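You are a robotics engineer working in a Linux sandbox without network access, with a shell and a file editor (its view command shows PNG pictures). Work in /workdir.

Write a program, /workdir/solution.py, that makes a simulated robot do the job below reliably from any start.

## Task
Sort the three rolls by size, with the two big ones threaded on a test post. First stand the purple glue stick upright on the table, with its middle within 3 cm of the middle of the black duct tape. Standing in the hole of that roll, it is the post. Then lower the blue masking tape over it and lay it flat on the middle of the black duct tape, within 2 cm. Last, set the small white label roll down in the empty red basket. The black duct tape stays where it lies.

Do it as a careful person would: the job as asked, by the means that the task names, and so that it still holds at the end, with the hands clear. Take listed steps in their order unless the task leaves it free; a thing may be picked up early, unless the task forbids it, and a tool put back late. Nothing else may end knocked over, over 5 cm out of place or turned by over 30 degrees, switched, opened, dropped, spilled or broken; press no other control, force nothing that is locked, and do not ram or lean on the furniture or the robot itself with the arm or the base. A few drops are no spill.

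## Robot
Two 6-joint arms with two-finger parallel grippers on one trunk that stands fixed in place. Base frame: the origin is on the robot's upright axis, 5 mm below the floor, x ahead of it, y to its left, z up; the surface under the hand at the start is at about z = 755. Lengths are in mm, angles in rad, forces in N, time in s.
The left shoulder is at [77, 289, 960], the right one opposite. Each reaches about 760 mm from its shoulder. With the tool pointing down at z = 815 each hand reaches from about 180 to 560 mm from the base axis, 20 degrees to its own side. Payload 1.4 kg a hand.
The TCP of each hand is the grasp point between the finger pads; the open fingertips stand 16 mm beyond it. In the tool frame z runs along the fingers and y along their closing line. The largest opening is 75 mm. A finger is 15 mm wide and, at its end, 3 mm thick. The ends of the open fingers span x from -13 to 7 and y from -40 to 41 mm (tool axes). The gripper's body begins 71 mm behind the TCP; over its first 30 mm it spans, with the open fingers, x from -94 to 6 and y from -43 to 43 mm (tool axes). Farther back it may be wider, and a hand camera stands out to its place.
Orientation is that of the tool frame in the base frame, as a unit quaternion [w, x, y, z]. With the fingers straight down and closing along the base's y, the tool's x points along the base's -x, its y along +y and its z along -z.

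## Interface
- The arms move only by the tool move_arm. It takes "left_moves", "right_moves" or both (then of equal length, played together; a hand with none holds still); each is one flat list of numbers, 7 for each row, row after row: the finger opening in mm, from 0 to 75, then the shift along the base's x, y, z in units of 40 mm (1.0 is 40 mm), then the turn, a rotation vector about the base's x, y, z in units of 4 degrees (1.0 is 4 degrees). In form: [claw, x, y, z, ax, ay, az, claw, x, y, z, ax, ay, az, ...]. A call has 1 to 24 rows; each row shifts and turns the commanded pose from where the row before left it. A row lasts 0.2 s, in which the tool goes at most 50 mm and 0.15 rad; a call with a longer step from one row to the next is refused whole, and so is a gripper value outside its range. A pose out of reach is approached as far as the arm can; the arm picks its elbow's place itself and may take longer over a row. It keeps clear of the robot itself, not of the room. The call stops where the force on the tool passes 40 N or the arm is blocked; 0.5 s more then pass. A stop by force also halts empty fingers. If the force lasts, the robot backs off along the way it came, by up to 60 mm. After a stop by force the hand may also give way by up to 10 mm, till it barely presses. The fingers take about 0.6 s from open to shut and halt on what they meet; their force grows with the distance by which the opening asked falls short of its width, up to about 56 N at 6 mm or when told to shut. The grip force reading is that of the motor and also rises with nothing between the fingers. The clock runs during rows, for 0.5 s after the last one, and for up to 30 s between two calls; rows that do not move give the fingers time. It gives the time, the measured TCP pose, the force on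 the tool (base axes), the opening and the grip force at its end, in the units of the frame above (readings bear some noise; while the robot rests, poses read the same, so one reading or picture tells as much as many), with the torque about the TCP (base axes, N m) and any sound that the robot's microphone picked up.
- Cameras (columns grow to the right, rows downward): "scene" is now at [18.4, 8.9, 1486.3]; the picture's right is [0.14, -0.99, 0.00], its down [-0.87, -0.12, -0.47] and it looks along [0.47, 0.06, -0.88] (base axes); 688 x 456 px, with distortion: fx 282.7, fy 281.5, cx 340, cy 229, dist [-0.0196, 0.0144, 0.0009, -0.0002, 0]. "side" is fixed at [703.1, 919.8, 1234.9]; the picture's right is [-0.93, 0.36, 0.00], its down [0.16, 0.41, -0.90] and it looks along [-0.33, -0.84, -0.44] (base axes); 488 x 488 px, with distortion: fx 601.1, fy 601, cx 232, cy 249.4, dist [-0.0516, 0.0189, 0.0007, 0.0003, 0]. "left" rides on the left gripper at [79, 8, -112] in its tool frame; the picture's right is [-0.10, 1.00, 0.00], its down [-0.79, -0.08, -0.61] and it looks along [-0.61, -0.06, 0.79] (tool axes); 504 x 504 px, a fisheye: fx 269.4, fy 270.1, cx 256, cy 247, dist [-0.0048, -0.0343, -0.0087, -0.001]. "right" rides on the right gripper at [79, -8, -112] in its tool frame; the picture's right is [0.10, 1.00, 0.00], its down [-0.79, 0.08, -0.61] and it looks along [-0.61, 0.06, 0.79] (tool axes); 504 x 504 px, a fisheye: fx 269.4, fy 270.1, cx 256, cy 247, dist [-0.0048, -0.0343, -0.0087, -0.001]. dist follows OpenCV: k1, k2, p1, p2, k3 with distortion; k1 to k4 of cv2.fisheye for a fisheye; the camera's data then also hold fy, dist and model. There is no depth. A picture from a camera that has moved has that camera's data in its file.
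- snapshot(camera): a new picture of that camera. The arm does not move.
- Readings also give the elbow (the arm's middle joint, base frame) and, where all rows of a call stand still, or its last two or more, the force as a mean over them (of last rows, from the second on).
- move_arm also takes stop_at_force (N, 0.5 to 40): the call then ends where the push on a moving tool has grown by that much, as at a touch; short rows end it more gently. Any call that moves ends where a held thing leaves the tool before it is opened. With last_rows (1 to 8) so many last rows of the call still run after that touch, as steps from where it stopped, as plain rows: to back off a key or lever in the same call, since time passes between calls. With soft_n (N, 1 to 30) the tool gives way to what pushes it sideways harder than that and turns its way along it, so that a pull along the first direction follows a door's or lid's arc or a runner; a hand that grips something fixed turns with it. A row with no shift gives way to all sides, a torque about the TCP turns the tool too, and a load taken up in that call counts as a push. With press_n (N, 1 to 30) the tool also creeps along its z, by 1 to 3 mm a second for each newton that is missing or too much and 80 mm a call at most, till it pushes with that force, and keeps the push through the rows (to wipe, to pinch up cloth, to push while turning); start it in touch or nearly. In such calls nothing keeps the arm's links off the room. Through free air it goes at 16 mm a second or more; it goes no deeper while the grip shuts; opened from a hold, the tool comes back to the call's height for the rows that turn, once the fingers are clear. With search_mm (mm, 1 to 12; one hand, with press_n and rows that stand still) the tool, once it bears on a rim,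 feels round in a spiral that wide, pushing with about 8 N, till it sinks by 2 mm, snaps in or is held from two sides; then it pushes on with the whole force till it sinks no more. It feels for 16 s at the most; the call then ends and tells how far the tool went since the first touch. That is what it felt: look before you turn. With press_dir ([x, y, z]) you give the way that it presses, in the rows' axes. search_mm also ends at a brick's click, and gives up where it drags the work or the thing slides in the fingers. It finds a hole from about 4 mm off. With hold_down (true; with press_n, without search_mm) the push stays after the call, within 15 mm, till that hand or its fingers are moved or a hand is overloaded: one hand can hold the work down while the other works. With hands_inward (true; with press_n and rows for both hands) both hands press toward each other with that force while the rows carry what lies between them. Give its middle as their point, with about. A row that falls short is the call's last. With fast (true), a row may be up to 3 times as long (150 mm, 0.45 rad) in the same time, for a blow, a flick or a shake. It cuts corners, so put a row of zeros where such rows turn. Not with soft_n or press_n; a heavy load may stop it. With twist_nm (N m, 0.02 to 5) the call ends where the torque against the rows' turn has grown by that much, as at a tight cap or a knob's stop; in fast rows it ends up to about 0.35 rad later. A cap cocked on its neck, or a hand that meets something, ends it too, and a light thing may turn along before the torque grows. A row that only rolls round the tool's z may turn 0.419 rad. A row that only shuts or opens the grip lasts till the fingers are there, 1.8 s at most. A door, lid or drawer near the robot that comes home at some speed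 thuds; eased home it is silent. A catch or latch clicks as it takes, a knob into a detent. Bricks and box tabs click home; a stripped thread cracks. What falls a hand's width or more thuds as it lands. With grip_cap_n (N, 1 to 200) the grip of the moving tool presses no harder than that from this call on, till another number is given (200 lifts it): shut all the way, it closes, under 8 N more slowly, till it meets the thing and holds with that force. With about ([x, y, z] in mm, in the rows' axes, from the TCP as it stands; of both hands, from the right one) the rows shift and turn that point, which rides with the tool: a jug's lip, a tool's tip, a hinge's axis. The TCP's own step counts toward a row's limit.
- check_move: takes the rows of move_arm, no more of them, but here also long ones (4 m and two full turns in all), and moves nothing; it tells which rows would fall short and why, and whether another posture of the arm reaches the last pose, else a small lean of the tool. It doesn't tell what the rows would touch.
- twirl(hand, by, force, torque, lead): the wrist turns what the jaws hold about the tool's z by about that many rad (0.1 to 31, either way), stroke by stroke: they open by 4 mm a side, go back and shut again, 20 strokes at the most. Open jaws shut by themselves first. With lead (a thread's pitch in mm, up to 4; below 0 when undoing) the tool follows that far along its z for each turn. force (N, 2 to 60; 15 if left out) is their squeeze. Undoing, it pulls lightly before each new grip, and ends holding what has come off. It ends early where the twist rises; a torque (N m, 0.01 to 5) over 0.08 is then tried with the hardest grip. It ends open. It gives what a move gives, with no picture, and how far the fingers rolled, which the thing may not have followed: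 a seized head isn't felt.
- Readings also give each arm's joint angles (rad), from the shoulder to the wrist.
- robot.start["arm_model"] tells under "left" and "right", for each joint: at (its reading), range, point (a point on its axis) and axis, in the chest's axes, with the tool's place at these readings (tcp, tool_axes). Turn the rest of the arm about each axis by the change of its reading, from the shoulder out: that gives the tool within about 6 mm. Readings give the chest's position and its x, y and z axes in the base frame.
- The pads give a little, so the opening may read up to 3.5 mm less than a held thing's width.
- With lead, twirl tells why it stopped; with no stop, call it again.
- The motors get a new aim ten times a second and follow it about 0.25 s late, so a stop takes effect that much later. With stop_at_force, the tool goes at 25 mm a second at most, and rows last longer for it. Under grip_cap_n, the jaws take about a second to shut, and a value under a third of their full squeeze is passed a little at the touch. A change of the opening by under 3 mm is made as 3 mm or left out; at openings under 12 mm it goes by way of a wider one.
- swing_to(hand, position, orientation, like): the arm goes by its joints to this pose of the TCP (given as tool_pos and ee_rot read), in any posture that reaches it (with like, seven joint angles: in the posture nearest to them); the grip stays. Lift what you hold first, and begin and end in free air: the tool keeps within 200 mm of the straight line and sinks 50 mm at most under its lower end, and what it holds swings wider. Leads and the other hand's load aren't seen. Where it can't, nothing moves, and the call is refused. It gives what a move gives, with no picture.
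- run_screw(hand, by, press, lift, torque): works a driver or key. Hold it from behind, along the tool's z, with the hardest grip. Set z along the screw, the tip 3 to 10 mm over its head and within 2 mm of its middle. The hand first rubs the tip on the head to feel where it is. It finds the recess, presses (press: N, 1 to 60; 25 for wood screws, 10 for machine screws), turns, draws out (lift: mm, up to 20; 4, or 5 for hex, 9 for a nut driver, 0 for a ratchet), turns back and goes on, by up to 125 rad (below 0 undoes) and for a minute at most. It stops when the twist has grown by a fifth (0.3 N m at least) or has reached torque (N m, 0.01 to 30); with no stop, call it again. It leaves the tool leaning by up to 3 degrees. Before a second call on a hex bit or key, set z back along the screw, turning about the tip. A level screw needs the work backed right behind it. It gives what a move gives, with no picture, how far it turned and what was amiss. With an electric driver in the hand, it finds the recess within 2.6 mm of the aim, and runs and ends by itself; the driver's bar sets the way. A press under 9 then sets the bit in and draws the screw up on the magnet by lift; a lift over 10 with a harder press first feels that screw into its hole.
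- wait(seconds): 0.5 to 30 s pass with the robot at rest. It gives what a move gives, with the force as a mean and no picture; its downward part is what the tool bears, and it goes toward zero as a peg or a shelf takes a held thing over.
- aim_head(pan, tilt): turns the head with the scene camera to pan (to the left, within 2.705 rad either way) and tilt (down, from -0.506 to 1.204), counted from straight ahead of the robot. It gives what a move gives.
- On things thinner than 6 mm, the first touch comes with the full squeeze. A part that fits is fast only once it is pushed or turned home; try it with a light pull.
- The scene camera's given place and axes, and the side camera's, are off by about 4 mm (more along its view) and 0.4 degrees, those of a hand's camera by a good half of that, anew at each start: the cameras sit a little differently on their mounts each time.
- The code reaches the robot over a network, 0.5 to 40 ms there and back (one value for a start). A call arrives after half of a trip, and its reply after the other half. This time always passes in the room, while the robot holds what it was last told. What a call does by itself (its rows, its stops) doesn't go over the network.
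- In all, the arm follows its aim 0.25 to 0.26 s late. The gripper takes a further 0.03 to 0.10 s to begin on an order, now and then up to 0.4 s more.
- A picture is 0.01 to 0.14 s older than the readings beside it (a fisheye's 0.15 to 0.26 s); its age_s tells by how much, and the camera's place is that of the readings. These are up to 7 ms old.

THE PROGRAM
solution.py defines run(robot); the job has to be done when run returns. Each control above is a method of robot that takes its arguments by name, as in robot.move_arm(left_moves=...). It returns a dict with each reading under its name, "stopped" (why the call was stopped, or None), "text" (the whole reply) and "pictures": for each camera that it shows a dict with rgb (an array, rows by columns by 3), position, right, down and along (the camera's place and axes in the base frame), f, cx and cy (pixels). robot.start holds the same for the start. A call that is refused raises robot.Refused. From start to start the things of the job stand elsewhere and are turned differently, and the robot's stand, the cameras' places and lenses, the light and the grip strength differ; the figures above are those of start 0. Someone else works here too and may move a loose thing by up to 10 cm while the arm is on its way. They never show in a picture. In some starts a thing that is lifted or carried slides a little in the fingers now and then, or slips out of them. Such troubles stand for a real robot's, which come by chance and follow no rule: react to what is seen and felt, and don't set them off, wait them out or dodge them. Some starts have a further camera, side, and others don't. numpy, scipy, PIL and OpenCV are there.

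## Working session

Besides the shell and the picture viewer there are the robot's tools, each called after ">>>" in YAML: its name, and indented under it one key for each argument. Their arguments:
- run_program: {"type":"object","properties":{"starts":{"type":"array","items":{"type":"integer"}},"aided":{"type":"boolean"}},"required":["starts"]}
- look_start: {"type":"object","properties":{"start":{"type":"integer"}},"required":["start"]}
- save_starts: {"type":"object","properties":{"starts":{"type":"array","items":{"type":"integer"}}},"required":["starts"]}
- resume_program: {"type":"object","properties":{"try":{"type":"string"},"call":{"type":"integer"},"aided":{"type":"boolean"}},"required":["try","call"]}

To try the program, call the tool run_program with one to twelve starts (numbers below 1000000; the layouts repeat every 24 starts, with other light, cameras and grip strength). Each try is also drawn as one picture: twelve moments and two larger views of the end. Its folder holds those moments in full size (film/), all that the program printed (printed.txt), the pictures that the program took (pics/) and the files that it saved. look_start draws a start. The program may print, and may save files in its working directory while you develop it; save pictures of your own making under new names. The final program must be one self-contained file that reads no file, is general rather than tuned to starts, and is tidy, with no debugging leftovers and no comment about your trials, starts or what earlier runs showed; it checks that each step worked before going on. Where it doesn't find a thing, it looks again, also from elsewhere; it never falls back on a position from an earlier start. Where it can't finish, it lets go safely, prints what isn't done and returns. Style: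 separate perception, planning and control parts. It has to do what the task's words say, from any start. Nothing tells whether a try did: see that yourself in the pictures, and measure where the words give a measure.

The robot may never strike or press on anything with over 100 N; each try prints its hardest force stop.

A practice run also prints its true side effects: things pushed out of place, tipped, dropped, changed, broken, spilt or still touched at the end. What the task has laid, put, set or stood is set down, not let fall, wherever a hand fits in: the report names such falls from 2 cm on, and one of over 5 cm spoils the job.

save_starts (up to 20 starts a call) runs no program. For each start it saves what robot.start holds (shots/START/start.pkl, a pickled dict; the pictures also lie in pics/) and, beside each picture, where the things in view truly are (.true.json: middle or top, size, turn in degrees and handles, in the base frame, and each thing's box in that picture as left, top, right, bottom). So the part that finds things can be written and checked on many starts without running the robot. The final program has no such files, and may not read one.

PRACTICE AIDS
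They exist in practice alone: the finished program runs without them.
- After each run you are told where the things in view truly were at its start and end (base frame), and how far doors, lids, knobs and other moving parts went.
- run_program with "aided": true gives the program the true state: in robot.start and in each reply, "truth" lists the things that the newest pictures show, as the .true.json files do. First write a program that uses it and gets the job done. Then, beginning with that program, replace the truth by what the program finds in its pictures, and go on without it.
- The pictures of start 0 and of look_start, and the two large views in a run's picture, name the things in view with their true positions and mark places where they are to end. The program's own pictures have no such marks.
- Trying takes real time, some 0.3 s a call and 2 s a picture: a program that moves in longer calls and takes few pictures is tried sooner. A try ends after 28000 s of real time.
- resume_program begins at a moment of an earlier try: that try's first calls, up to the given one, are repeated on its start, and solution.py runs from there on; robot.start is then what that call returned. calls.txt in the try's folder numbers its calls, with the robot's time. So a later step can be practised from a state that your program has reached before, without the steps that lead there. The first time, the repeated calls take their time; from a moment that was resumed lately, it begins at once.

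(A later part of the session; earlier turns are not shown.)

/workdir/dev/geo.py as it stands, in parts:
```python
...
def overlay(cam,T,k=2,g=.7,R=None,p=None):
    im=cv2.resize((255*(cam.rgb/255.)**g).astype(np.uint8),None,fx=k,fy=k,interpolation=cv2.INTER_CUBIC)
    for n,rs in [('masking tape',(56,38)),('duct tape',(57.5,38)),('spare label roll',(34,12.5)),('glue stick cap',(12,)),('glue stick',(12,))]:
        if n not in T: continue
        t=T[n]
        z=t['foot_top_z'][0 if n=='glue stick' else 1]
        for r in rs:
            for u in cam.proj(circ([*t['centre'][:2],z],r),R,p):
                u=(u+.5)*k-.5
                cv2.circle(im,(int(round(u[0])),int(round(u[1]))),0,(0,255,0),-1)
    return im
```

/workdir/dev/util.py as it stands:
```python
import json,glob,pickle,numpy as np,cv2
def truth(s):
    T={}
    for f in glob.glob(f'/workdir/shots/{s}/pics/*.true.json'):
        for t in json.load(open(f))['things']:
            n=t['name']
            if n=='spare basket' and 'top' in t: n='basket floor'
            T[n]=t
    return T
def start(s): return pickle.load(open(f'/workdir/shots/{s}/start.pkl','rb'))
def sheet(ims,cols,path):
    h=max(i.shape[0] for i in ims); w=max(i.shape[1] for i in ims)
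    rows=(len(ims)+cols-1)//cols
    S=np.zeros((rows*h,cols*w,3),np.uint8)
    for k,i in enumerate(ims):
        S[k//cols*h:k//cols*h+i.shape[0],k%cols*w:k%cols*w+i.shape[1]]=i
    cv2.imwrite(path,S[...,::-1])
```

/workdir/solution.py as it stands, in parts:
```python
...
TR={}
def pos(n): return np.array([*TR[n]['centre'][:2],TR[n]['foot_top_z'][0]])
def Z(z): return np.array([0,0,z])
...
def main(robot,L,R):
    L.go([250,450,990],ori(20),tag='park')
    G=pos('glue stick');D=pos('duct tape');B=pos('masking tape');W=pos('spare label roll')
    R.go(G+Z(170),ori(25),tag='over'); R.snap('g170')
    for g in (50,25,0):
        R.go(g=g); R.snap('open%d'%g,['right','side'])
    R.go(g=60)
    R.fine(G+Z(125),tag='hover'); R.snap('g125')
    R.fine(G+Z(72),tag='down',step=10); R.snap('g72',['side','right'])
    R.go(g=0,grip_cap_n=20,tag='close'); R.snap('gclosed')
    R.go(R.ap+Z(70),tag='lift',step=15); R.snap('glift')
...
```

View /workdir/dev/a.png

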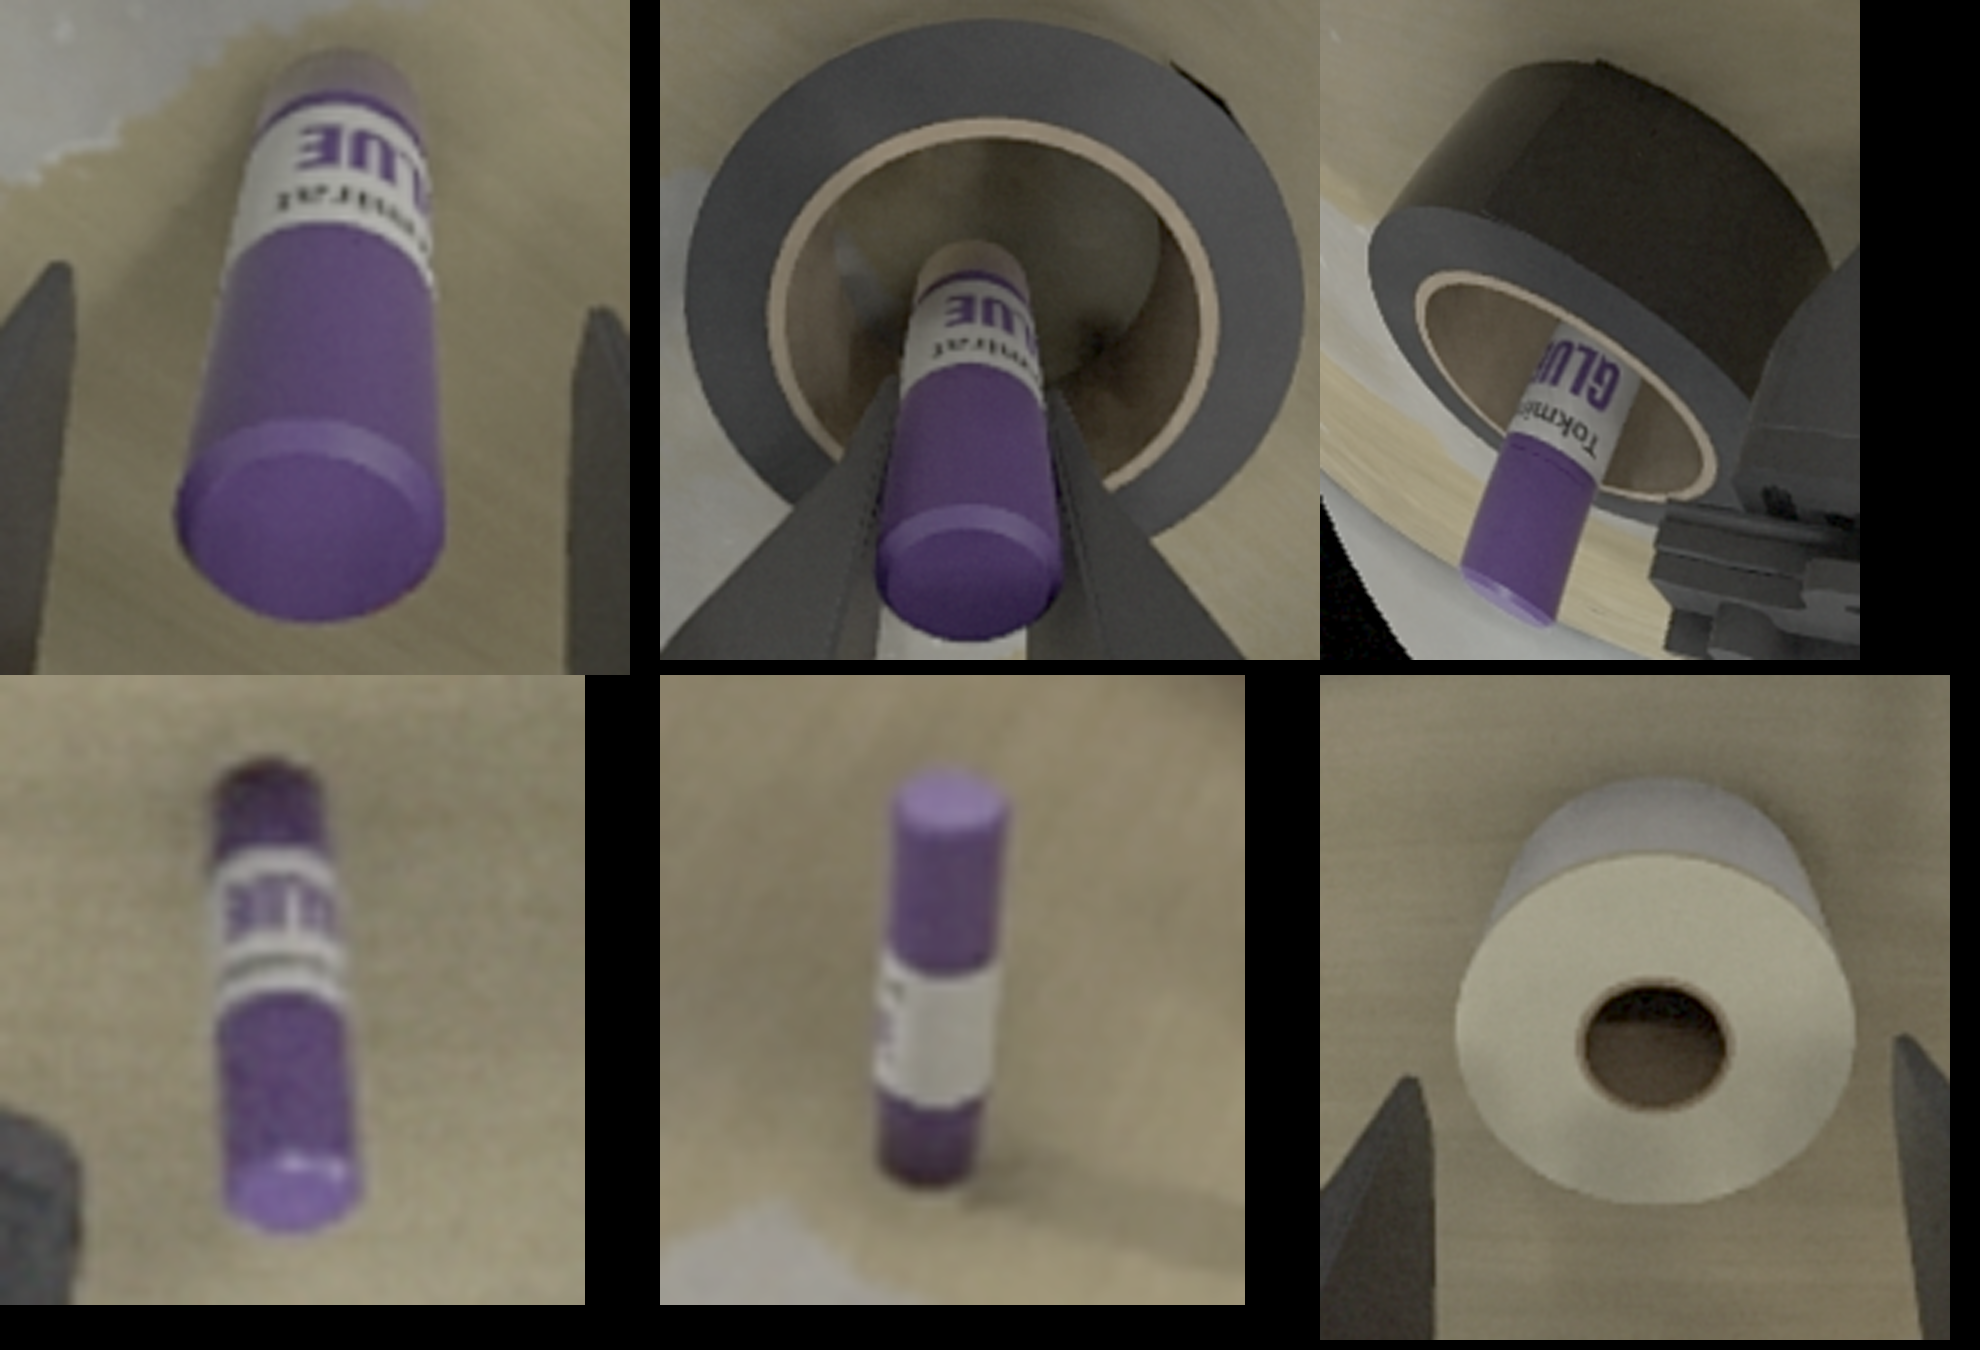

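```bash
mkdir -p /workdir/dev/src; cd /workdir/dev; cat > src/00_head.py <<'E'
"""Stand the glue stick in the duct tape, thread the masking tape on it, put the label roll in the basket.

The file has five parts: models, perception, planning, control and the job itself.
Lengths are in mm and angles in rad; poses are in the base frame unless a name says otherwise.
"""
from dataclasses import dataclass, field, replace
from itertools import product

import cv2
import numpy as np
from scipy import ndimage
from scipy.spatial.transform import Rotation

# ======================================================================================
# Models: poses, and the shapes of the things and of the hand
# ======================================================================================

DEG = np.pi / 180
UP = np.array([0.0, 0.0, 1.0])


def unit(v):
    v = np.asarray(v, float)
    return v / np.maximum(np.linalg.norm(v, axis=-1, keepdims=True), 1e-9)


def length(v):
    return float(np.linalg.norm(v))


def turn(vector):
    """The rotation matrix of a rotation vector."""
    return Rotation.from_rotvec(vector).as_matrix()


def turn_vector(matrix):
    return Rotation.from_matrix(matrix).as_rotvec()


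def angle_between(a, b):
    return float(np.arctan2(length(np.cross(a, b)), np.dot(a, b)))


def square_to(a):
    """Some unit vector at right angles to a."""
    return unit(np.cross(a, np.eye(3)[np.argmin(np.abs(a))]))


def turn_onto(a, b):
    """The smallest rotation that takes direction a to direction b."""
    pivot = np.cross(a, b)
    return turn(angle_between(a, b) * (unit(pivot) if length(pivot) > 1e-6 else square_to(a)))


def heading(angle):
    """Level unit vector(s) at the given angle(s) from the base's x."""
    angle = np.asarray(angle, float)
    return np.stack([np.cos(angle), np.sin(angle), np.zeros_like(angle)], -1)


def around(count):
    return np.arange(count) * 2 * np.pi / count


@dataclass(frozen=True, eq=False)
class Pose:
    p: np.ndarray
    R: np.ndarray = field(default_factory=lambda: np.eye(3))

    @staticmethod
    def along(position, axis):
        return Pose(np.asarray(position, float), turn_onto(UP, axis))

    @property
    def axis(self):
        return self.R[:, 2]

    @property
    def tilt(self):
        return angle_between(self.axis, UP)

    def __matmul__(self, other):
        return Pose(self.p + self.R @ other.p, self.R @ other.R)

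    def inverse(self):
        return Pose(-self.p @ self.R, self.R.T)

    def to_base(self, points):
        return np.asarray(points) @ self.R.T + self.p

    def to_local(self, points):
        return (np.asarray(points) - self.p) @ self.R

    def shifted(self, shift):
        return Pose(self.p + shift, self.R)

    def toward(self, other, share):
        return Pose(self.p + share * (other.p - self.p),
                    turn(share * turn_vector(other.R @ self.R.T)) @ self.R)


# Colour channels of a picture. An edge of a model names the one that falls across it.
BLUE, PURPLE, RED, BLACK, PALE, LIGHT = range(6)


class Outline:
    """Points on the edges of a model, each with the step to the next one and the way outward."""

    def __init__(self, strokes):
        """strokes: (channel, points along an edge, outward direction at each or at all of them)."""
        strokes = [(c, p, np.broadcast_to(o, p.shape)) for c, p, o in strokes if len(p) > 1]
        self.points = np.vstack([(p[1:] + p[:-1]) / 2 for _, p, _ in strokes])
        self.steps = np.vstack([p[1:] - p[:-1] for _, p, _ in strokes])
        self.outward = unit(np.vstack([o[1:] + o[:-1] for _, _, o in strokes]))
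        self.channels = np.concatenate([np.full(len(p) - 1, c) for c, p, _ in strokes])


def line(start, end, spacing):
    start, end = np.asarray(start, float), np.asarray(end, float)
    return np.linspace(start, end, int(length(end - start) / spacing) + 2)


def box_distance(*excess):
    """Signed distance to a box, from how far a point lies beyond each pair of its faces."""
    excess = np.stack(excess, -1)
    return np.linalg.norm(np.maximum(excess, 0), axis=-1) + np.minimum(excess.max(-1), 0)


@dataclass(frozen=True, eq=False)
class Cylinder:
    """A roll or the stick, about its own z axis, with the origin in its middle."""
    name: str
    radius: float
    bore: float
    height: float
    bands: tuple          # (channel, from, to): coloured stretches of its side, counted from its foot
    circles: tuple = ()   # (channel, radius, +1 if the channel falls outward else -1) on its end faces
    chamfer: float = 0.0

    def depth(self, axis):
        """How far its lowest point lies under its middle."""
        return abs(axis[2]) * self.height / 2 + length(axis[:2]) * self.radius

    def distance(self, points):
        """Signed distance from points in its own frame."""
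        r = np.hypot(points[..., 0], points[..., 1])
        across = np.maximum(r - self.radius, self.bore - r) if self.bore else r - self.radius
        return box_distance(across, np.abs(points[..., 2]) - self.height / 2)

    def surface(self):
        """Points spread over its sides, in its own frame."""
        levels = line([-self.height / 2], [self.height / 2], 13)[:, 0]
        return np.vstack([r * heading(around(int(r * 0.6) + 2)) + z * UP
                          for r in {self.radius, self.bore} if r for z in levels])

    def outline(self, eye, spacing):
        """The edges that show from eye, in its own frame."""
        facing, away = np.arctan2(eye[1], eye[0]), length(eye[:2])
        graze = np.arccos(self.radius / max(away, self.radius))

        def arc(radius, start, end):
            return heading(facing + line([start], [end], spacing / radius)[:, 0])

        strokes = []
        for channel, low, high in self.bands:
            low, high = low - self.height / 2, high - self.height / 2
            for level, side in ((low, -1), (high, 1)):
                is_end = side * level >= self.height / 2
                if is_end and side * (eye[2] - level) > 0:
                    out = arc(self.radius, graze, 2 * np.pi - graze)
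                else:
                    out = arc(self.radius, -graze, graze)
                slope = out * is_end + side * UP
                inset = is_end * self.chamfer / 2 * slope
                strokes.append((channel, self.radius * out + level * UP - inset, slope))
            if graze > 0:
                for out in heading([facing - graze, facing + graze]):
                    strokes.append((channel, self.radius * out + line(low * UP, high * UP, spacing), out))
        if abs(eye[2]) - self.height / 2 > 0.2 * away:
            for channel, radius, sense in self.circles:
                out = arc(radius, -graze, graze) if radius == self.radius else arc(radius, -np.pi, np.pi)
                strokes.append((channel, radius * out + np.sign(eye[2]) * self.height / 2 * UP, sense * out))
        return Outline(strokes)


STICK = Cylinder("glue stick", 12, 0, 97, ((PURPLE, 0, 23), (PURPLE, 59, 97)), chamfer=2)
MASKING = Cylinder("masking tape", 56, 38, 25, ((BLUE, 0, 25),), ((BLUE, 41, -1),))
DUCT = Cylinder("duct tape", 57.5, 38, 48, ((BLACK, 0, 48),), ((BLACK, 41, -1),))
LABEL = Cylinder("label roll", 34, 12, 56, ((PALE, 0, 56),), ((LIGHT, 34, 1), (LIGHT, 13, -1)))


@dataclass(frozen=True, eq=False)
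class Body:
    """A shape at a pose."""
    shape: object
    pose: Pose

    @property
    def foot(self):
        """Height of its lowest point."""
        return self.pose.p[2] - self.shape.depth(self.pose.axis)

    def distance(self, points):
        return self.shape.distance(self.pose.to_local(points))


E
cat > src/10_perception.py <<'E'
# ======================================================================================
# Perception: fit the outlines of the models to pictures
# ======================================================================================

class Lens:
    """Maps between directions in a camera's frame and pixels."""

    def __init__(self, data):
        self.focus = np.array([data["f"], data.get("fy", data["f"])], float)
        self.centre = np.array([data["cx"], data["cy"]], float)
        self.fisheye = data.get("model") == "fisheye"
        self.dist = np.asarray(data.get("dist", np.zeros(5)), float)
        self.widest = (58 if self.fisheye else 62) * DEG

    def project(self, points):
        across = np.maximum(np.hypot(points[..., 0], points[..., 1]), 1e-9)
        angle = np.minimum(np.arctan2(across, points[..., 2]), 75 * DEG)
        if self.fisheye:
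            radius = angle * np.polyval(np.r_[self.dist[::-1], 1], angle ** 2)
            return points[..., :2] * (radius / across)[..., None] * self.focus + self.centre
        k1, k2, p1, p2, k3 = self.dist
        x, y = (points[..., k] * np.tan(angle) / across for k in (0, 1))
        r2 = x * x + y * y
        gain = np.polyval([k3, k2, k1, 1], r2)
        flat = np.stack([x * gain + 2 * p1 * x * y + p2 * (r2 + 2 * x * x),
                         y * gain + 2 * p2 * x * y + p1 * (r2 + 2 * y * y)], -1)
        return flat * self.focus + self.centre

    def ray(self, pixel):
        undistort = cv2.fisheye.undistortPoints if self.fisheye else cv2.undistortPoints
        flat = ((np.asarray(pixel, float) - self.centre) / self.focus).reshape(1, 1, 2)
        return unit(np.r_[undistort(flat, np.eye(3), self.dist).ravel(), 1])


def ramp(value, low, high):
    return np.clip((value - low) / (high - low), 0, 1)


def colour_channels(rgb):
    """The channels BLUE to LIGHT, scaled so that a clear edge is a step of about 1."""
    r, g, b = cv2.split(cv2.GaussianBlur(rgb, (0, 0), 0.8) + 4)
    reddish, bluish = np.log(r / g), np.log(b / g)
    red = ramp(reddish, 0.3, 0.7) * (bluish < 0.2)
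    return [ramp(np.minimum(bluish, -1.5 * reddish), 0.08, 0.28),
            ramp(np.minimum(bluish, 2 * reddish), 0.08, 0.28),
            cv2.morphologyEx(red, cv2.MORPH_CLOSE, np.ones((7, 7), np.uint8)),
            -np.log(np.maximum(1.5 * r + 0.5 * g - b, 0.5 * g)) / 0.5,
            np.log(b) / 0.4,
            np.log(r + g) / 0.4]


def sample(image, pixels):
    """Values of an image at a two-dimensional array of pixels."""
    return cv2.remap(image, pixels.astype(np.float32), None, cv2.INTER_LINEAR,
                     borderMode=cv2.BORDER_REPLICATE)


class Picture:
    """A picture, the pose of its camera and a mask of where the robot blocks the view."""

    def __init__(self, data):
        self.lens = Lens(data)
        axes = np.array([data["right"], data["down"], data["along"]], float).T
        self.eye = Pose(np.array(data["position"], float), Rotation.from_matrix(axes).as_matrix())
        self.rgb = cv2.GaussianBlur(np.asarray(data["rgb"], np.float32), (0, 0), 0.6)
        self.channels = colour_channels(self.rgb)
        rim = self.lens.project(np.array([np.sin(self.lens.widest), 0, np.cos(self.lens.widest)]))
        rows, columns = np.indices(self.rgb.shape[:2])
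        off_centre = np.hypot(columns - self.lens.centre[0], rows - self.lens.centre[1])
        self.blocked = (off_centre > length(rim - self.lens.centre)).astype(np.uint8)

    def project(self, points):
        return self.lens.project(self.eye.to_local(points))

    def scale(self, point):
        """Pixels per mm at a point."""
        return self.lens.focus[0] / length(point - self.eye.p)

    def point_at(self, pixel, height):
        """Where the ray of a pixel comes down to a height; None if it hardly sinks."""
        ray = self.eye.R @ self.lens.ray(pixel)
        if ray[2] > -0.15 or height >= self.eye.p[2]:
            return None
        return self.eye.p + ray * (height - self.eye.p[2]) / ray[2]

    def block(self, points):
        """Mark what lies behind the convex body around these points as not seen."""
        hull = cv2.convexHull(np.round(self.project(points)).astype(np.int32))
        cv2.fillConvexPoly(self.blocked, hull, 1)

    def shows(self, pixels):
        rows, columns = self.blocked.shape
        u, v = np.round(pixels[..., 0]).astype(int), np.round(pixels[..., 1]).astype(int)
        inside = (u > 2) & (v > 2) & (u < columns - 3) & (v < rows - 3)
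        return inside & (self.blocked[v.clip(0, rows - 1), u.clip(0, columns - 1)] == 0)

    def find_edges(self, pixels, normals, channels, reach):
        """Along each normal, the offset of the nearest clear fall of its channel, and how clear it is."""
        steps = int(2 * reach) + 1
        offsets = np.arange(-steps - 4, steps + 5) / 2
        probes = pixels[:, None] + offsets[None, :, None] * normals[:, None]
        profile = np.empty(probes.shape[:2], np.float32)
        for channel in np.unique(channels):
            profile[channels == channel] = sample(self.channels[channel], probes[channels == channel])
        fall = np.clip(profile[:, :-8] - profile[:, 8:], 0, 1)
        sideways = normals[:, None, ::-1] * [1, -1]
        colour = sum(sample(self.rgb, probes + k * sideways) for k in (-1, 0, 1))
        sharp = np.linalg.norm(colour[:, 2:-6] - colour[:, 6:-2], axis=-1)
        offsets = offsets[4:-4]
        nearness = 1 / (1 + (offsets / reach) ** 2)
        peak = np.zeros_like(sharp, bool)
        peak[:, 1:-1] = (sharp[:, 1:-1] >= sharp[:, :-2]) & (sharp[:, 1:-1] > sharp[:, 2:])
        merit = peak * fall * np.sqrt(sharp) * nearness * self.shows(probes[:, 4:-4])
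        each, best = np.arange(len(pixels)), merit.argmax(1).clip(1, len(offsets) - 2)
        before, at, after = (sharp[each, best + k] for k in (-1, 0, 1))
        between = np.clip((after - before) / np.maximum(2 * (2 * at - before - after), 1e-6), -0.5, 0.5)
        return offsets[best] + between / 2, fall[each, best] * (merit[each, best] > 0)


@dataclass(frozen=True, eq=False)
class Fit:
    """How well a body explains a picture."""
    body: Body
    matched: float        # length in pixels of its outline that lies on edges
    shown: float          # length in pixels of its outline that is not hidden
    whole: float
    spread: np.ndarray    # covariance of its shift and its turn

    @property
    def quality(self):
        return self.matched / max(self.shown, 1)

    @property
    def merit(self):
        return self.matched - 0.5 * (self.shown - self.matched)


def unhidden(points, eye, bodies):
    """Which points show from eye past the bodies."""
    clear = np.ones(len(points), bool)
    rays = unit(eye - points)
    for body in bodies:
        size = np.hypot(body.shape.radius, body.shape.height / 2)
        nearest = np.einsum("ij,ij->i", body.pose.p - points, rays)
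        close = np.linalg.norm(points + nearest[:, None] * rays - body.pose.p, axis=1) < size
        if close.any():
            reach = np.clip(nearest[close, None] + np.linspace(-size, size, 25), 3, length(eye - points[0]))
            probes = points[close, None] + reach[..., None] * rays[close, None]
            clear[close] &= body.distance(probes).min(1) > 0.5
    return clear


def fit_outline(picture, guess, shift_doubt, turn_doubt, reach=12.0, others=()):
    """Move a guessed body until its outline lies on the picture's edges.

    The doubts say how far off the guess may be, along and about each axis. Edges are first sought
    within reach (mm), then ever more narrowly. The other bodies may hide parts of it.
    """
    prior = np.diag(1 / np.r_[np.broadcast_to(shift_doubt, 3), np.broadcast_to(turn_doubt, 3)] ** 2)
    shape, pose = guess.shape, guess.pose
    scale = picture.scale(pose.p)
    for width in [*np.geomspace(np.clip(reach * scale, 3, 30), 2, 6), 2, 2]:
        outline = shape.outline(pose.to_local(picture.eye.p), 3 / scale)
        points = pose.to_base(outline.points)
        pixels = picture.project(points)
        slopes = np.stack([picture.project(points + d) - pixels for d in np.eye(3) / 10], -1) * 10
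        steps = np.einsum("nij,nj->ni", slopes, outline.steps @ pose.R.T)
        normals = unit(steps[:, ::-1] * [1, -1])
        normals *= np.sign(np.einsum("ni,nij,nj->n", normals, slopes, outline.outward @ pose.R.T))[:, None]
        spans = np.linalg.norm(steps, axis=1)
        shown = spans * (picture.shows(pixels) & unhidden(points, picture.eye.p, others))
        misses, clarity = picture.find_edges(pixels, normals, outline.channels, width)
        pulls = np.einsum("ni,nij->nj", normals, slopes)
        pulls = np.hstack([pulls, np.cross(points - pose.p, pulls)])
        moved = np.r_[pose.p - guess.pose.p, turn_vector(pose.R @ guess.pose.R.T)]
        step = np.zeros(6)
        for tolerance in (width, width / 2, width / 3, width / 3):
            weights = shown / 3 * ramp(clarity, 0.1, 0.6) / (1 + ((misses - pulls @ step) / tolerance) ** 2) ** 2
            firmness = pulls.T @ (weights[:, None] * pulls) + prior * (width / 2) ** 2
            step = np.linalg.solve(firmness, pulls.T @ (weights * misses) - prior @ moved * (width / 2) ** 2)
        pose = Pose(pose.p + step[:3], turn(step[3:]) @ pose.R)
    matched = shown[(clarity > 0.2) & (np.abs(misses - pulls @ step) < 1.2)].sum()
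    return Fit(Body(shape, pose), matched, shown.sum(), spans.sum(), np.linalg.inv(firmness))


E
cat > build.sh <<'E'
#!/bin/bash
# concatenate the parts; "dev" also appends the logging tail
cd /workdir/dev; cat src/[0-8]*.py > sol.py
if [ "$1" = dev ]; then cat sol.py src/90_dev.py $2 > ../solution.py; elif [ "$1" = final ]; then cp sol.py ../solution.py; fi
E
chmod +x build.sh; ./build.sh
cat > viz.py <<'E'
from sol import *
from util import *
np.set_printoptions(precision=1,suppress=True,linewidth=200)
NAMES={'glue stick':STICK,'masking tape':MASKING,'duct tape':DUCT,'spare label roll':LABEL}
def true_bodies(T):
    if isinstance(T,list): T={t['name']:t for t in T if 'centre' in t}
    out={}
    for n,sh in NAMES.items():
        if n not in T: continue
        c=np.array(T[n]['centre']); ax=UP
        if T[n]['tilt']==0: c[2]=(c[2]+sum(T[n]['foot_top_z']))/3
        if sh is STICK:
            if 'glue stick cap' in T and T[n]['tilt']>0: ax=unit(np.array(T['glue stick cap']['centre'])-c)
            c=c+6.5*ax
        out[sh]=Body(sh,Pose.along(c,ax))
    return out
def draw(pic,bodies,k=2,g=.65,text='',blocked=True):
    im=cv2.resize((255*(pic.rgb.clip(0,255)/255.)**g).astype(np.uint8),None,fx=k,fy=k,interpolation=cv2.INTER_CUBIC)
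    if blocked:
        cs,_=cv2.findContours(cv2.resize(pic.blocked,None,fx=k,fy=k,interpolation=0),cv2.RETR_LIST,cv2.CHAIN_APPROX_NONE); cv2.drawContours(im,cs,-1,(255,120,0),1)
    for b in bodies:
        o=b.shape.outline(b.pose.to_local(pic.eye.p),3/pic.scale(b.pose.p))
        for u in pic.project(b.pose.to_base(o.points)):
            u=(u+.5)*k-.5; cv2.circle(im,(int(round(u[0])),int(round(u[1]))),0 if k<3 else 1,(0,255,0),-1)
    cv2.putText(im,text,(5,16),0,.5,(255,255,0),1)
    return im
E
cat > t1.py <<'E'
from viz import *
import time
L=pickle.load(open('../runs/003_start0/log.pkl','rb'))
ims=[]
for x in L:
    if x[0]!='snap' or x[3]!=x[1] or x[2].startswith('open'): continue
    pic=Picture(x[4]); TB=true_bodies(x[5]); F=[]
    print(x[2])
    for sh,b in TB.items():
        t=time.time(); f=fit_outline(pic,b,20,5*DEG,15,[o for o in TB.values() if o is not b]); F.append(f.body)
        print('   %-13s'%sh.name,f.body.pose.p-b.pose.p,f.body.pose.axis[:2]/DEG,'q %.2f shown %.2f'%(f.quality,f.shown/f.whole),np.sqrt(np.diag(f.spread))*[1,1,1,57,57,57],'%.3f'%(time.time()-t))
    ims.append(draw(pic,F,2,text=x[2])[:660,170:840])
sheet([ims[i] for i in (1,2,5,8,11,14,15,17,21)],3,'a.png')
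E
python3 t1.py
```

```text
g170
   glue stick    [-7.8 -2.   8.5] [-2.3 -3.7] q 0.51 shown 1.00 [1.2 0.9 3.8 0.9 1.  5. ] 0.009
   masking tape  [-6.7  7.6  9.3] [ 1.7 -1.6] q 0.99 shown 0.56 [0.3 0.6 1.4 0.8 1.  5. ] 0.009
   duct tape     [-17.    2.5   5.3] [5.4 2.4] q 1.00 shown 0.48 [0.7 0.6 2.  1.4 2.1 5. ] 0.010
   label roll    [ 2.3 10.4 10.2] [ 2.8 -2.7] q 0.91 shown 0.88 [0.6 2.3 1.8 0.8 0.8 5. ] 0.008
g125
   glue stick    [-5.  -1.8  9.6] [-3.5 -4.5] q 0.54 shown 1.00 [0.7 0.5 1.6 0.7 0.6 4.9] 0.010
   masking tape  [-4.3  9.  10.4] [ 0.8 -1.8] q 0.95 shown 0.46 [0.4 0.8 1.8 0.9 1.1 5. ] 0.010
   duct tape     [-14.3   3.8   5.8] [2.3 0.1] q 0.65 shown 0.40 [0.3 0.4 1.7 1.  0.9 5. ] 0.013
   label roll    [ 5.  20.   8.5] [ 2.7 -2. ] q 0.84 shown 0.42 [1.5 7.9 6.7 2.8 1.3 5. ] 0.008
g72
   glue stick    [-7.1 -5.   8.5] [ 0. -2.] q 0.65 shown 1.00 [0.2 0.3 0.5 0.4 0.4 5. ] 0.011
   masking tape  [-2.9  7.6 10.4] [ 0.6 -0.4] q 0.87 shown 0.30 [0.8 1.6 2.8 2.4 1.3 5. ] 0.012
   duct tape     [-12.5   4.2   6.2] [ 1.4 -1.6] q 0.47 shown 0.27 [0.3 1.5 3.5 1.9 0.9 5. ] 0.015
   label roll    [-2.9 -0.5  0. ] [0.1 0. ] q 0.05 shown 0.16 [ 4.  19.7 20.   5.   4.9  5. ] 0.009
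gclosed
   glue stick    [-7.  -5.7  9.4] [-1.7 -1. ] q 0.70 shown 1.00 [0.2 0.2 0.4 0.4 0.3 5. ] 0.011
   masking tape  [-1.4  8.6  8.8] [-0.1 -0.8] q 0.84 shown 0.29 [0.8 1.6 2.8 2.3 1.4 5. ] 0.012
   duct tape     [-11.3   2.4   4.4] [2.  1.2] q 0.48 shown 0.29 [0.3 0.9 2.4 1.4 0.7 5. ] 0.015
   label roll    [ 0.1 -3.2 -4.6] [ 0.  -0.1] q 0.05 shown 0.18 [ 3.2 16.5 12.   5.   5.   5. ] 0.009
glift
   glue stick    [-8.1 -5.5  9.9] [-0.7 -0.5] q 0.72 shown 1.00 [0.2 0.2 0.4 0.3 0.3 5. ] 0.011
   masking tape  [-4.5  9.2 13.2] [ 0.8 -1.8] q 0.95 shown 0.48 [0.4 0.8 1.8 0.9 1.1 5. ] 0.010
   duct tape     [-14.7   4.4   8.9] [2.8 0. ] q 0.69 shown 0.42 [0.3 0.4 1.3 0.9 0.7 5. ] 0.012
   label roll    [ 5.2 20.1 11.7] [ 2.1 -2.7] q 0.83 shown 0.42 [1.5 8.4 7.  2.7 1.2 5. ] 0.008
gover
   glue stick    [-8.6 -2.5  8.1] [-1.3 -1. ] q 0.71 shown 1.00 [0.2 0.2 0.4 0.3 0.3 5. ] 0.013
   masking tape  [ 0.6  4.8 11.5] [ 1.4 -1.8] q 0.97 shown 1.00 [0.1 0.5 0.6 0.4 0.5 5. ] 0.009
   duct tape     [-8.   1.6  5.4] [ 0.4 -1.7] q 0.87 shown 0.88 [0.2 0.2 0.3 0.6 0.6 5. ] 0.013
   label roll    [10.9 -1.  -5.5] [ 0.3 -2.3] q 0.32 shown 1.00 [0.9 5.5 2.9 2.9 2.3 5. ] 0.007
glow
   glue stick    [-8.4 -2.7  7.3] [-1.9 -1.1] q 0.69 shown 1.00 [0.2 0.2 0.4 0.4 0.4 5. ] 0.013
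   masking tape  [0.8 4.5 9.3] [ 1.4 -1.8] q 0.97 shown 1.00 [0.1 0.5 0.5 0.3 0.4 5. ] 0.010
   duct tape     [-8.   1.1  3.6] [ 1.1 -1.5] q 0.81 shown 0.89 [0.2 0.1 0.2 0.4 0.4 5. ] 0.015
   label roll    [12.1  3.6 13.5] [ 1.3 -1.7] q 0.82 shown 1.00 [0.6 4.4 1.7 0.8 0.8 5. ] 0.007
gtouch
   glue stick    [-8.2 -2.9 10.9] [-6.2 -2.7] q 0.62 shown 1.00 [0.3 0.2 0.5 0.7 0.4 4.9] 0.013
   masking tape  [ 1.5  2.8 10.6] [ 1.5 -1.8] q 0.96 shown 0.95 [0.1 0.4 0.4 0.3 0.4 5. ] 0.011
   duct tape     [-7.4 -0.7  4.9] [ 1.3 -1.5] q 0.77 shown 0.89 [0.1 0.1 0.1 0.3 0.3 5. ] 0.018
   label roll    [13.9 15.8 11.1] [ 2.1 -2.4] q 0.87 shown 0.80 [0.8 4.  1.3 0.8 1.1 5. ] 0.008
gopen
   glue stick    [-6.6 -5.2 11.6] [-3.8 -5.5] q 0.66 shown 1.00 [0.3 0.2 0.5 0.5 0.6 4.9] 0.014
   masking tape  [ 2.1  2.7 10.6] [ 1.5 -1.8] q 0.96 shown 0.94 [0.1 0.4 0.4 0.3 0.4 5. ] 0.011
   duct tape     [-7.  -0.8  4.8] [ 1.3 -1.4] q 0.73 shown 0.90 [0.1 0.1 0.1 0.3 0.3 5. ] 0.020
   label roll    [-7.3  2.8  3.7] [-2.2  2.4] q 0.25 shown 0.59 [ 2.9 18.8  5.9  2.6  2.6  5. ] 0.008
gup
   glue stick    [-11.8  -2.3  16.6] [-0.3 -1.8] q 0.57 shown 1.00 [0.6 0.5 2.5 0.9 1.3 5. ] 0.011
   masking tape  [-0.2  4.1 12.4] [ 1.5 -1.8] q 0.98 shown 1.00 [0.1 0.5 0.6 0.4 0.5 5. ] 0.009
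   duct tape     [-9.2  0.8  6.3] [ 0.9 -1.4] q 0.91 shown 0.95 [0.2 0.2 0.3 0.5 0.5 5. ] 0.013
   label roll    [10.5 -2.7 -5.1] [ 0.2 -1.8] q 0.29 shown 1.00 [0.9 5.6 3.1 2.6 2.4 5. ] 0.007
b150
   glue stick    [-15.2  -5.8  11.9] [-6.2  5.6] q 0.39 shown 1.00 [3.6 2.8 6.3 1.3 1.6 4.9] 0.010
   masking tape  [-9.9  3.4  7.9] [ 1.8 -1.3] q 0.98 shown 1.00 [0.1 0.1 0.4 0.6 0.5 5. ] 0.011
   duct tape     [-22.    6.5  14.2] [-3.1 -5.4] q 0.50 shown 0.92 [0.5 0.5 0.9 0.5 0.8 4.9] 0.012
   label roll    [ 3.7  1.3 10.6] [ 1.8 -1.5] q 0.87 shown 1.00 [0.8 1.7 1.2 0.6 0.5 5. ] 0.008
b60
   glue stick    [-15.5  -4.4   3.1] [-1.7  1.5] q 0.89 shown 0.76 [0.8 0.6 0.6 0.7 1.  5. ] 0.011
   masking tape  [-5.8  0.   7.4] [ 1.8 -1.4] q 0.88 shown 1.00 [0.1 0.1 0.2 0.3 0.3 5. ] 0.015
   duct tape     [-14.6  -3.5   1.5] [ 1.7 -1.4] q 0.65 shown 0.91 [0.3 0.4 0.4 0.3 0.3 5. ] 0.015
   label roll    [12.4  7.6  6.3] [ 1.2 -1.8] q 0.92 shown 0.72 [1.2 1.8 1.  0.5 0.7 5. ] 0.009
b22
   glue stick    [-15.4  -4.4   2.5] [ 0.9 -0.4] q 0.93 shown 0.59 [2.1 1.5 0.6 1.6 2.1 5. ] 0.011
   masking tape  [-4.2 -0.9  7.2] [ 1.8 -1.4] q 0.82 shown 1.00 [0.1 0.1 0.1 0.2 0.2 5. ] 0.016
   duct tape     [-13.5  -4.3   1.7] [ 1.7 -1.5] q 0.66 shown 0.91 [0.2 0.3 0.3 0.3 0.3 5. ] 0.015
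   label roll    [16.2  9.3  6.8] [ 1.1 -1.7] q 1.00 shown 0.42 [1.8 2.6 1.4 1.1 1.2 5. ] 0.009
bclosed
   glue stick    [-15.5  -4.5   2.5] [ 1.  -0.4] q 0.94 shown 0.59 [2.  1.5 0.6 1.6 2.1 5. ] 0.012
   masking tape  [-5.  -0.8  7. ] [ 1.8 -1.4] q 0.83 shown 1.00 [0.1 0.1 0.1 0.2 0.2 5. ] 0.016
   duct tape     [-13.2  -4.8   1.4] [ 1.7 -1.4] q 0.79 shown 0.91 [0.2 0.2 0.2 0.2 0.2 5. ] 0.015
   label roll    [15.8  8.8  7.1] [ 1.3 -1.7] q 1.00 shown 0.42 [1.7 2.5 1.3 1.  1.2 5. ] 0.009
blift
   glue stick    [-19.7  -1.7   7.7] [-1.3  0. ] q 0.80 shown 0.88 [1.3 1.  1.8 0.9 1.1 5. ] 0.010
   masking tape  [-4.8 -1.   8.4] [ 3.  -0.4] q 0.81 shown 1.00 [0.1 0.1 0.1 0.3 0.2 5. ] 0.016
   duct tape     [-17.2  -3.4   2.5] [ 1.9 -0.9] q 0.94 shown 0.91 [0.3 0.2 0.4 0.3 0.3 5. ] 0.011
   label roll    [ 3.  -2.4 12.2] [ 2.  -1.1] q 0.81 shown 1.00 [0.9 1.9 1.2 0.6 0.5 5. ] 0.008
bover
   glue stick    [-5.8 -1.4 11.1] [-0.5 -0.2] q 0.79 shown 0.35 [3.4 2.3 2.8 3.  4.1 5. ] 0.012
   masking tape  [-3.4 -1.7  6.1] [ 1.9 -1.1] q 0.82 shown 1.00 [0.1 0.1 0.1 0.2 0.2 5. ] 0.018
   duct tape     [-5.7  2.2  6.3] [ 1.2 -1.6] q 0.88 shown 0.67 [0.2 0.2 0.4 0.5 0.4 5. ] 0.015
   label roll    [0. 0. 0.] [0. 0.] q 0.00 shown 0.00 [20. 20. 20.  5.  5.  5.] 0.007
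blow
   glue stick    [-6.1  0.7  7.2] [ 1.9 -1.2] q 0.68 shown 0.64 [0.7 0.5 1.5 1.2 1.8 5. ] 0.013
   masking tape  [-3.9  0.5  6. ] [ 1.6 -1.2] q 0.82 shown 1.00 [0.1 0.1 0.1 0.2 0.2 5. ] 0.018
   duct tape     [-3.9  3.   5. ] [ 0.9 -1.4] q 0.68 shown 0.60 [0.1 0.2 0.3 0.5 0.4 5. ] 0.017
   label roll    [0. 0. 0.] [0. 0.] q 0.00 shown 0.00 [20. 20. 20.  5.  5.  5.] 0.007
btouch
   glue stick    [-2.1  1.5  4.7] [ 1.2 -1.8] q 0.41 shown 0.81 [0.9 0.7 1.3 2.  2.6 5. ] 0.015
   masking tape  [-2.8 -0.9  5.7] [ 1.3 -1.4] q 0.79 shown 1.00 [0.1 0.1 0.1 0.2 0.2 5. ] 0.020
   duct tape     [-3.3  1.2  5.3] [ 0.5 -1.8] q 0.65 shown 0.40 [0.1 0.2 0.4 0.6 0.5 5. ] 0.020
   label roll    [0. 0. 0.] [0. 0.] q 0.00 shown 0.00 [20. 20. 20.  5.  5.  5.] 0.007
bopen
   glue stick    [  6.4   9.2 -11.1] [ 0.5 -1.9] q 0.33 shown 0.88 [2.1 1.5 2.8 2.7 3.5 5. ] 0.015
   masking tape  [-3.  -0.6  5.8] [ 0.9 -1.6] q 0.81 shown 1.00 [0.1 0.1 0.1 0.2 0.2 5. ] 0.020
   duct tape     [-3.7  1.1  6. ] [ 0.5 -1.4] q 0.66 shown 0.41 [0.1 0.2 0.4 0.6 0.5 5. ] 0.020
   label roll    [0. 0. 0.] [0. 0.] q 0.00 shown 0.00 [20. 20. 20.  5.  5.  5.] 0.007
bup
   glue stick    [-2.5  4.8 11.5] [-4.6 -5.9] q 0.53 shown 1.00 [1.3 1.  3.1 0.9 0.9 4.9] 0.012
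   masking tape  [-5.2  1.6  7.9] [ 0.9 -1.4] q 0.89 shown 1.00 [0.1 0.1 0.3 0.4 0.4 5. ] 0.015
   duct tape     [-5.6  3.1  8.2] [ 1.  -1.9] q 0.80 shown 0.41 [0.2 0.3 0.6 0.8 0.8 5. ] 0.015
   label roll    [0. 0. 0.] [ 0. -0.] q 0.00 shown 0.11 [20. 20. 20.  5.  5.  5.] 0.007
w150
   glue stick    [-6.3 -4.2 -4.2] [1.  0.4] q 0.96 shown 0.30 [ 4.4 13.1  6.2  4.7  3.2  5. ] 0.010
   masking tape  [-5.6 -4.4 -5.6] [0.3 0.6] q 1.00 shown 0.34 [ 6.  12.3  7.5  1.2  1.8  5. ] 0.011
   duct tape     [ -4.7  -9.9 -11. ] [ 2.2 -1.7] q 0.82 shown 0.46 [1.1 3.6 3.7 2.3 1.6 5. ] 0.011
   label roll    [-3.8 -3.  -0.5] [ 0.3 -0.5] q 0.99 shown 1.00 [0.2 0.2 0.5 0.4 0.3 5. ] 0.009
w85
   glue stick    [0. 0. 0.] [0. 0.] q 0.00 shown 0.00 [20. 20. 20.  5.  5.  5.] 0.010
   masking tape  [-5.1 -3.7 -4.2] [0.5 1.1] q 1.00 shown 0.12 [ 7.7 15.7  6.6  2.8  3.2  5. ] 0.012
   duct tape     [-7.1 -1.4 -3.3] [ 2.2 -0.6] q 0.97 shown 0.29 [ 5.2 11.1  8.   2.8  2.2  5. ] 0.012
   label roll    [-3.7 -0.9  0.8] [ 0.3 -0.5] q 0.93 shown 1.00 [0.1 0.1 0.2 0.3 0.2 5. ] 0.012
```

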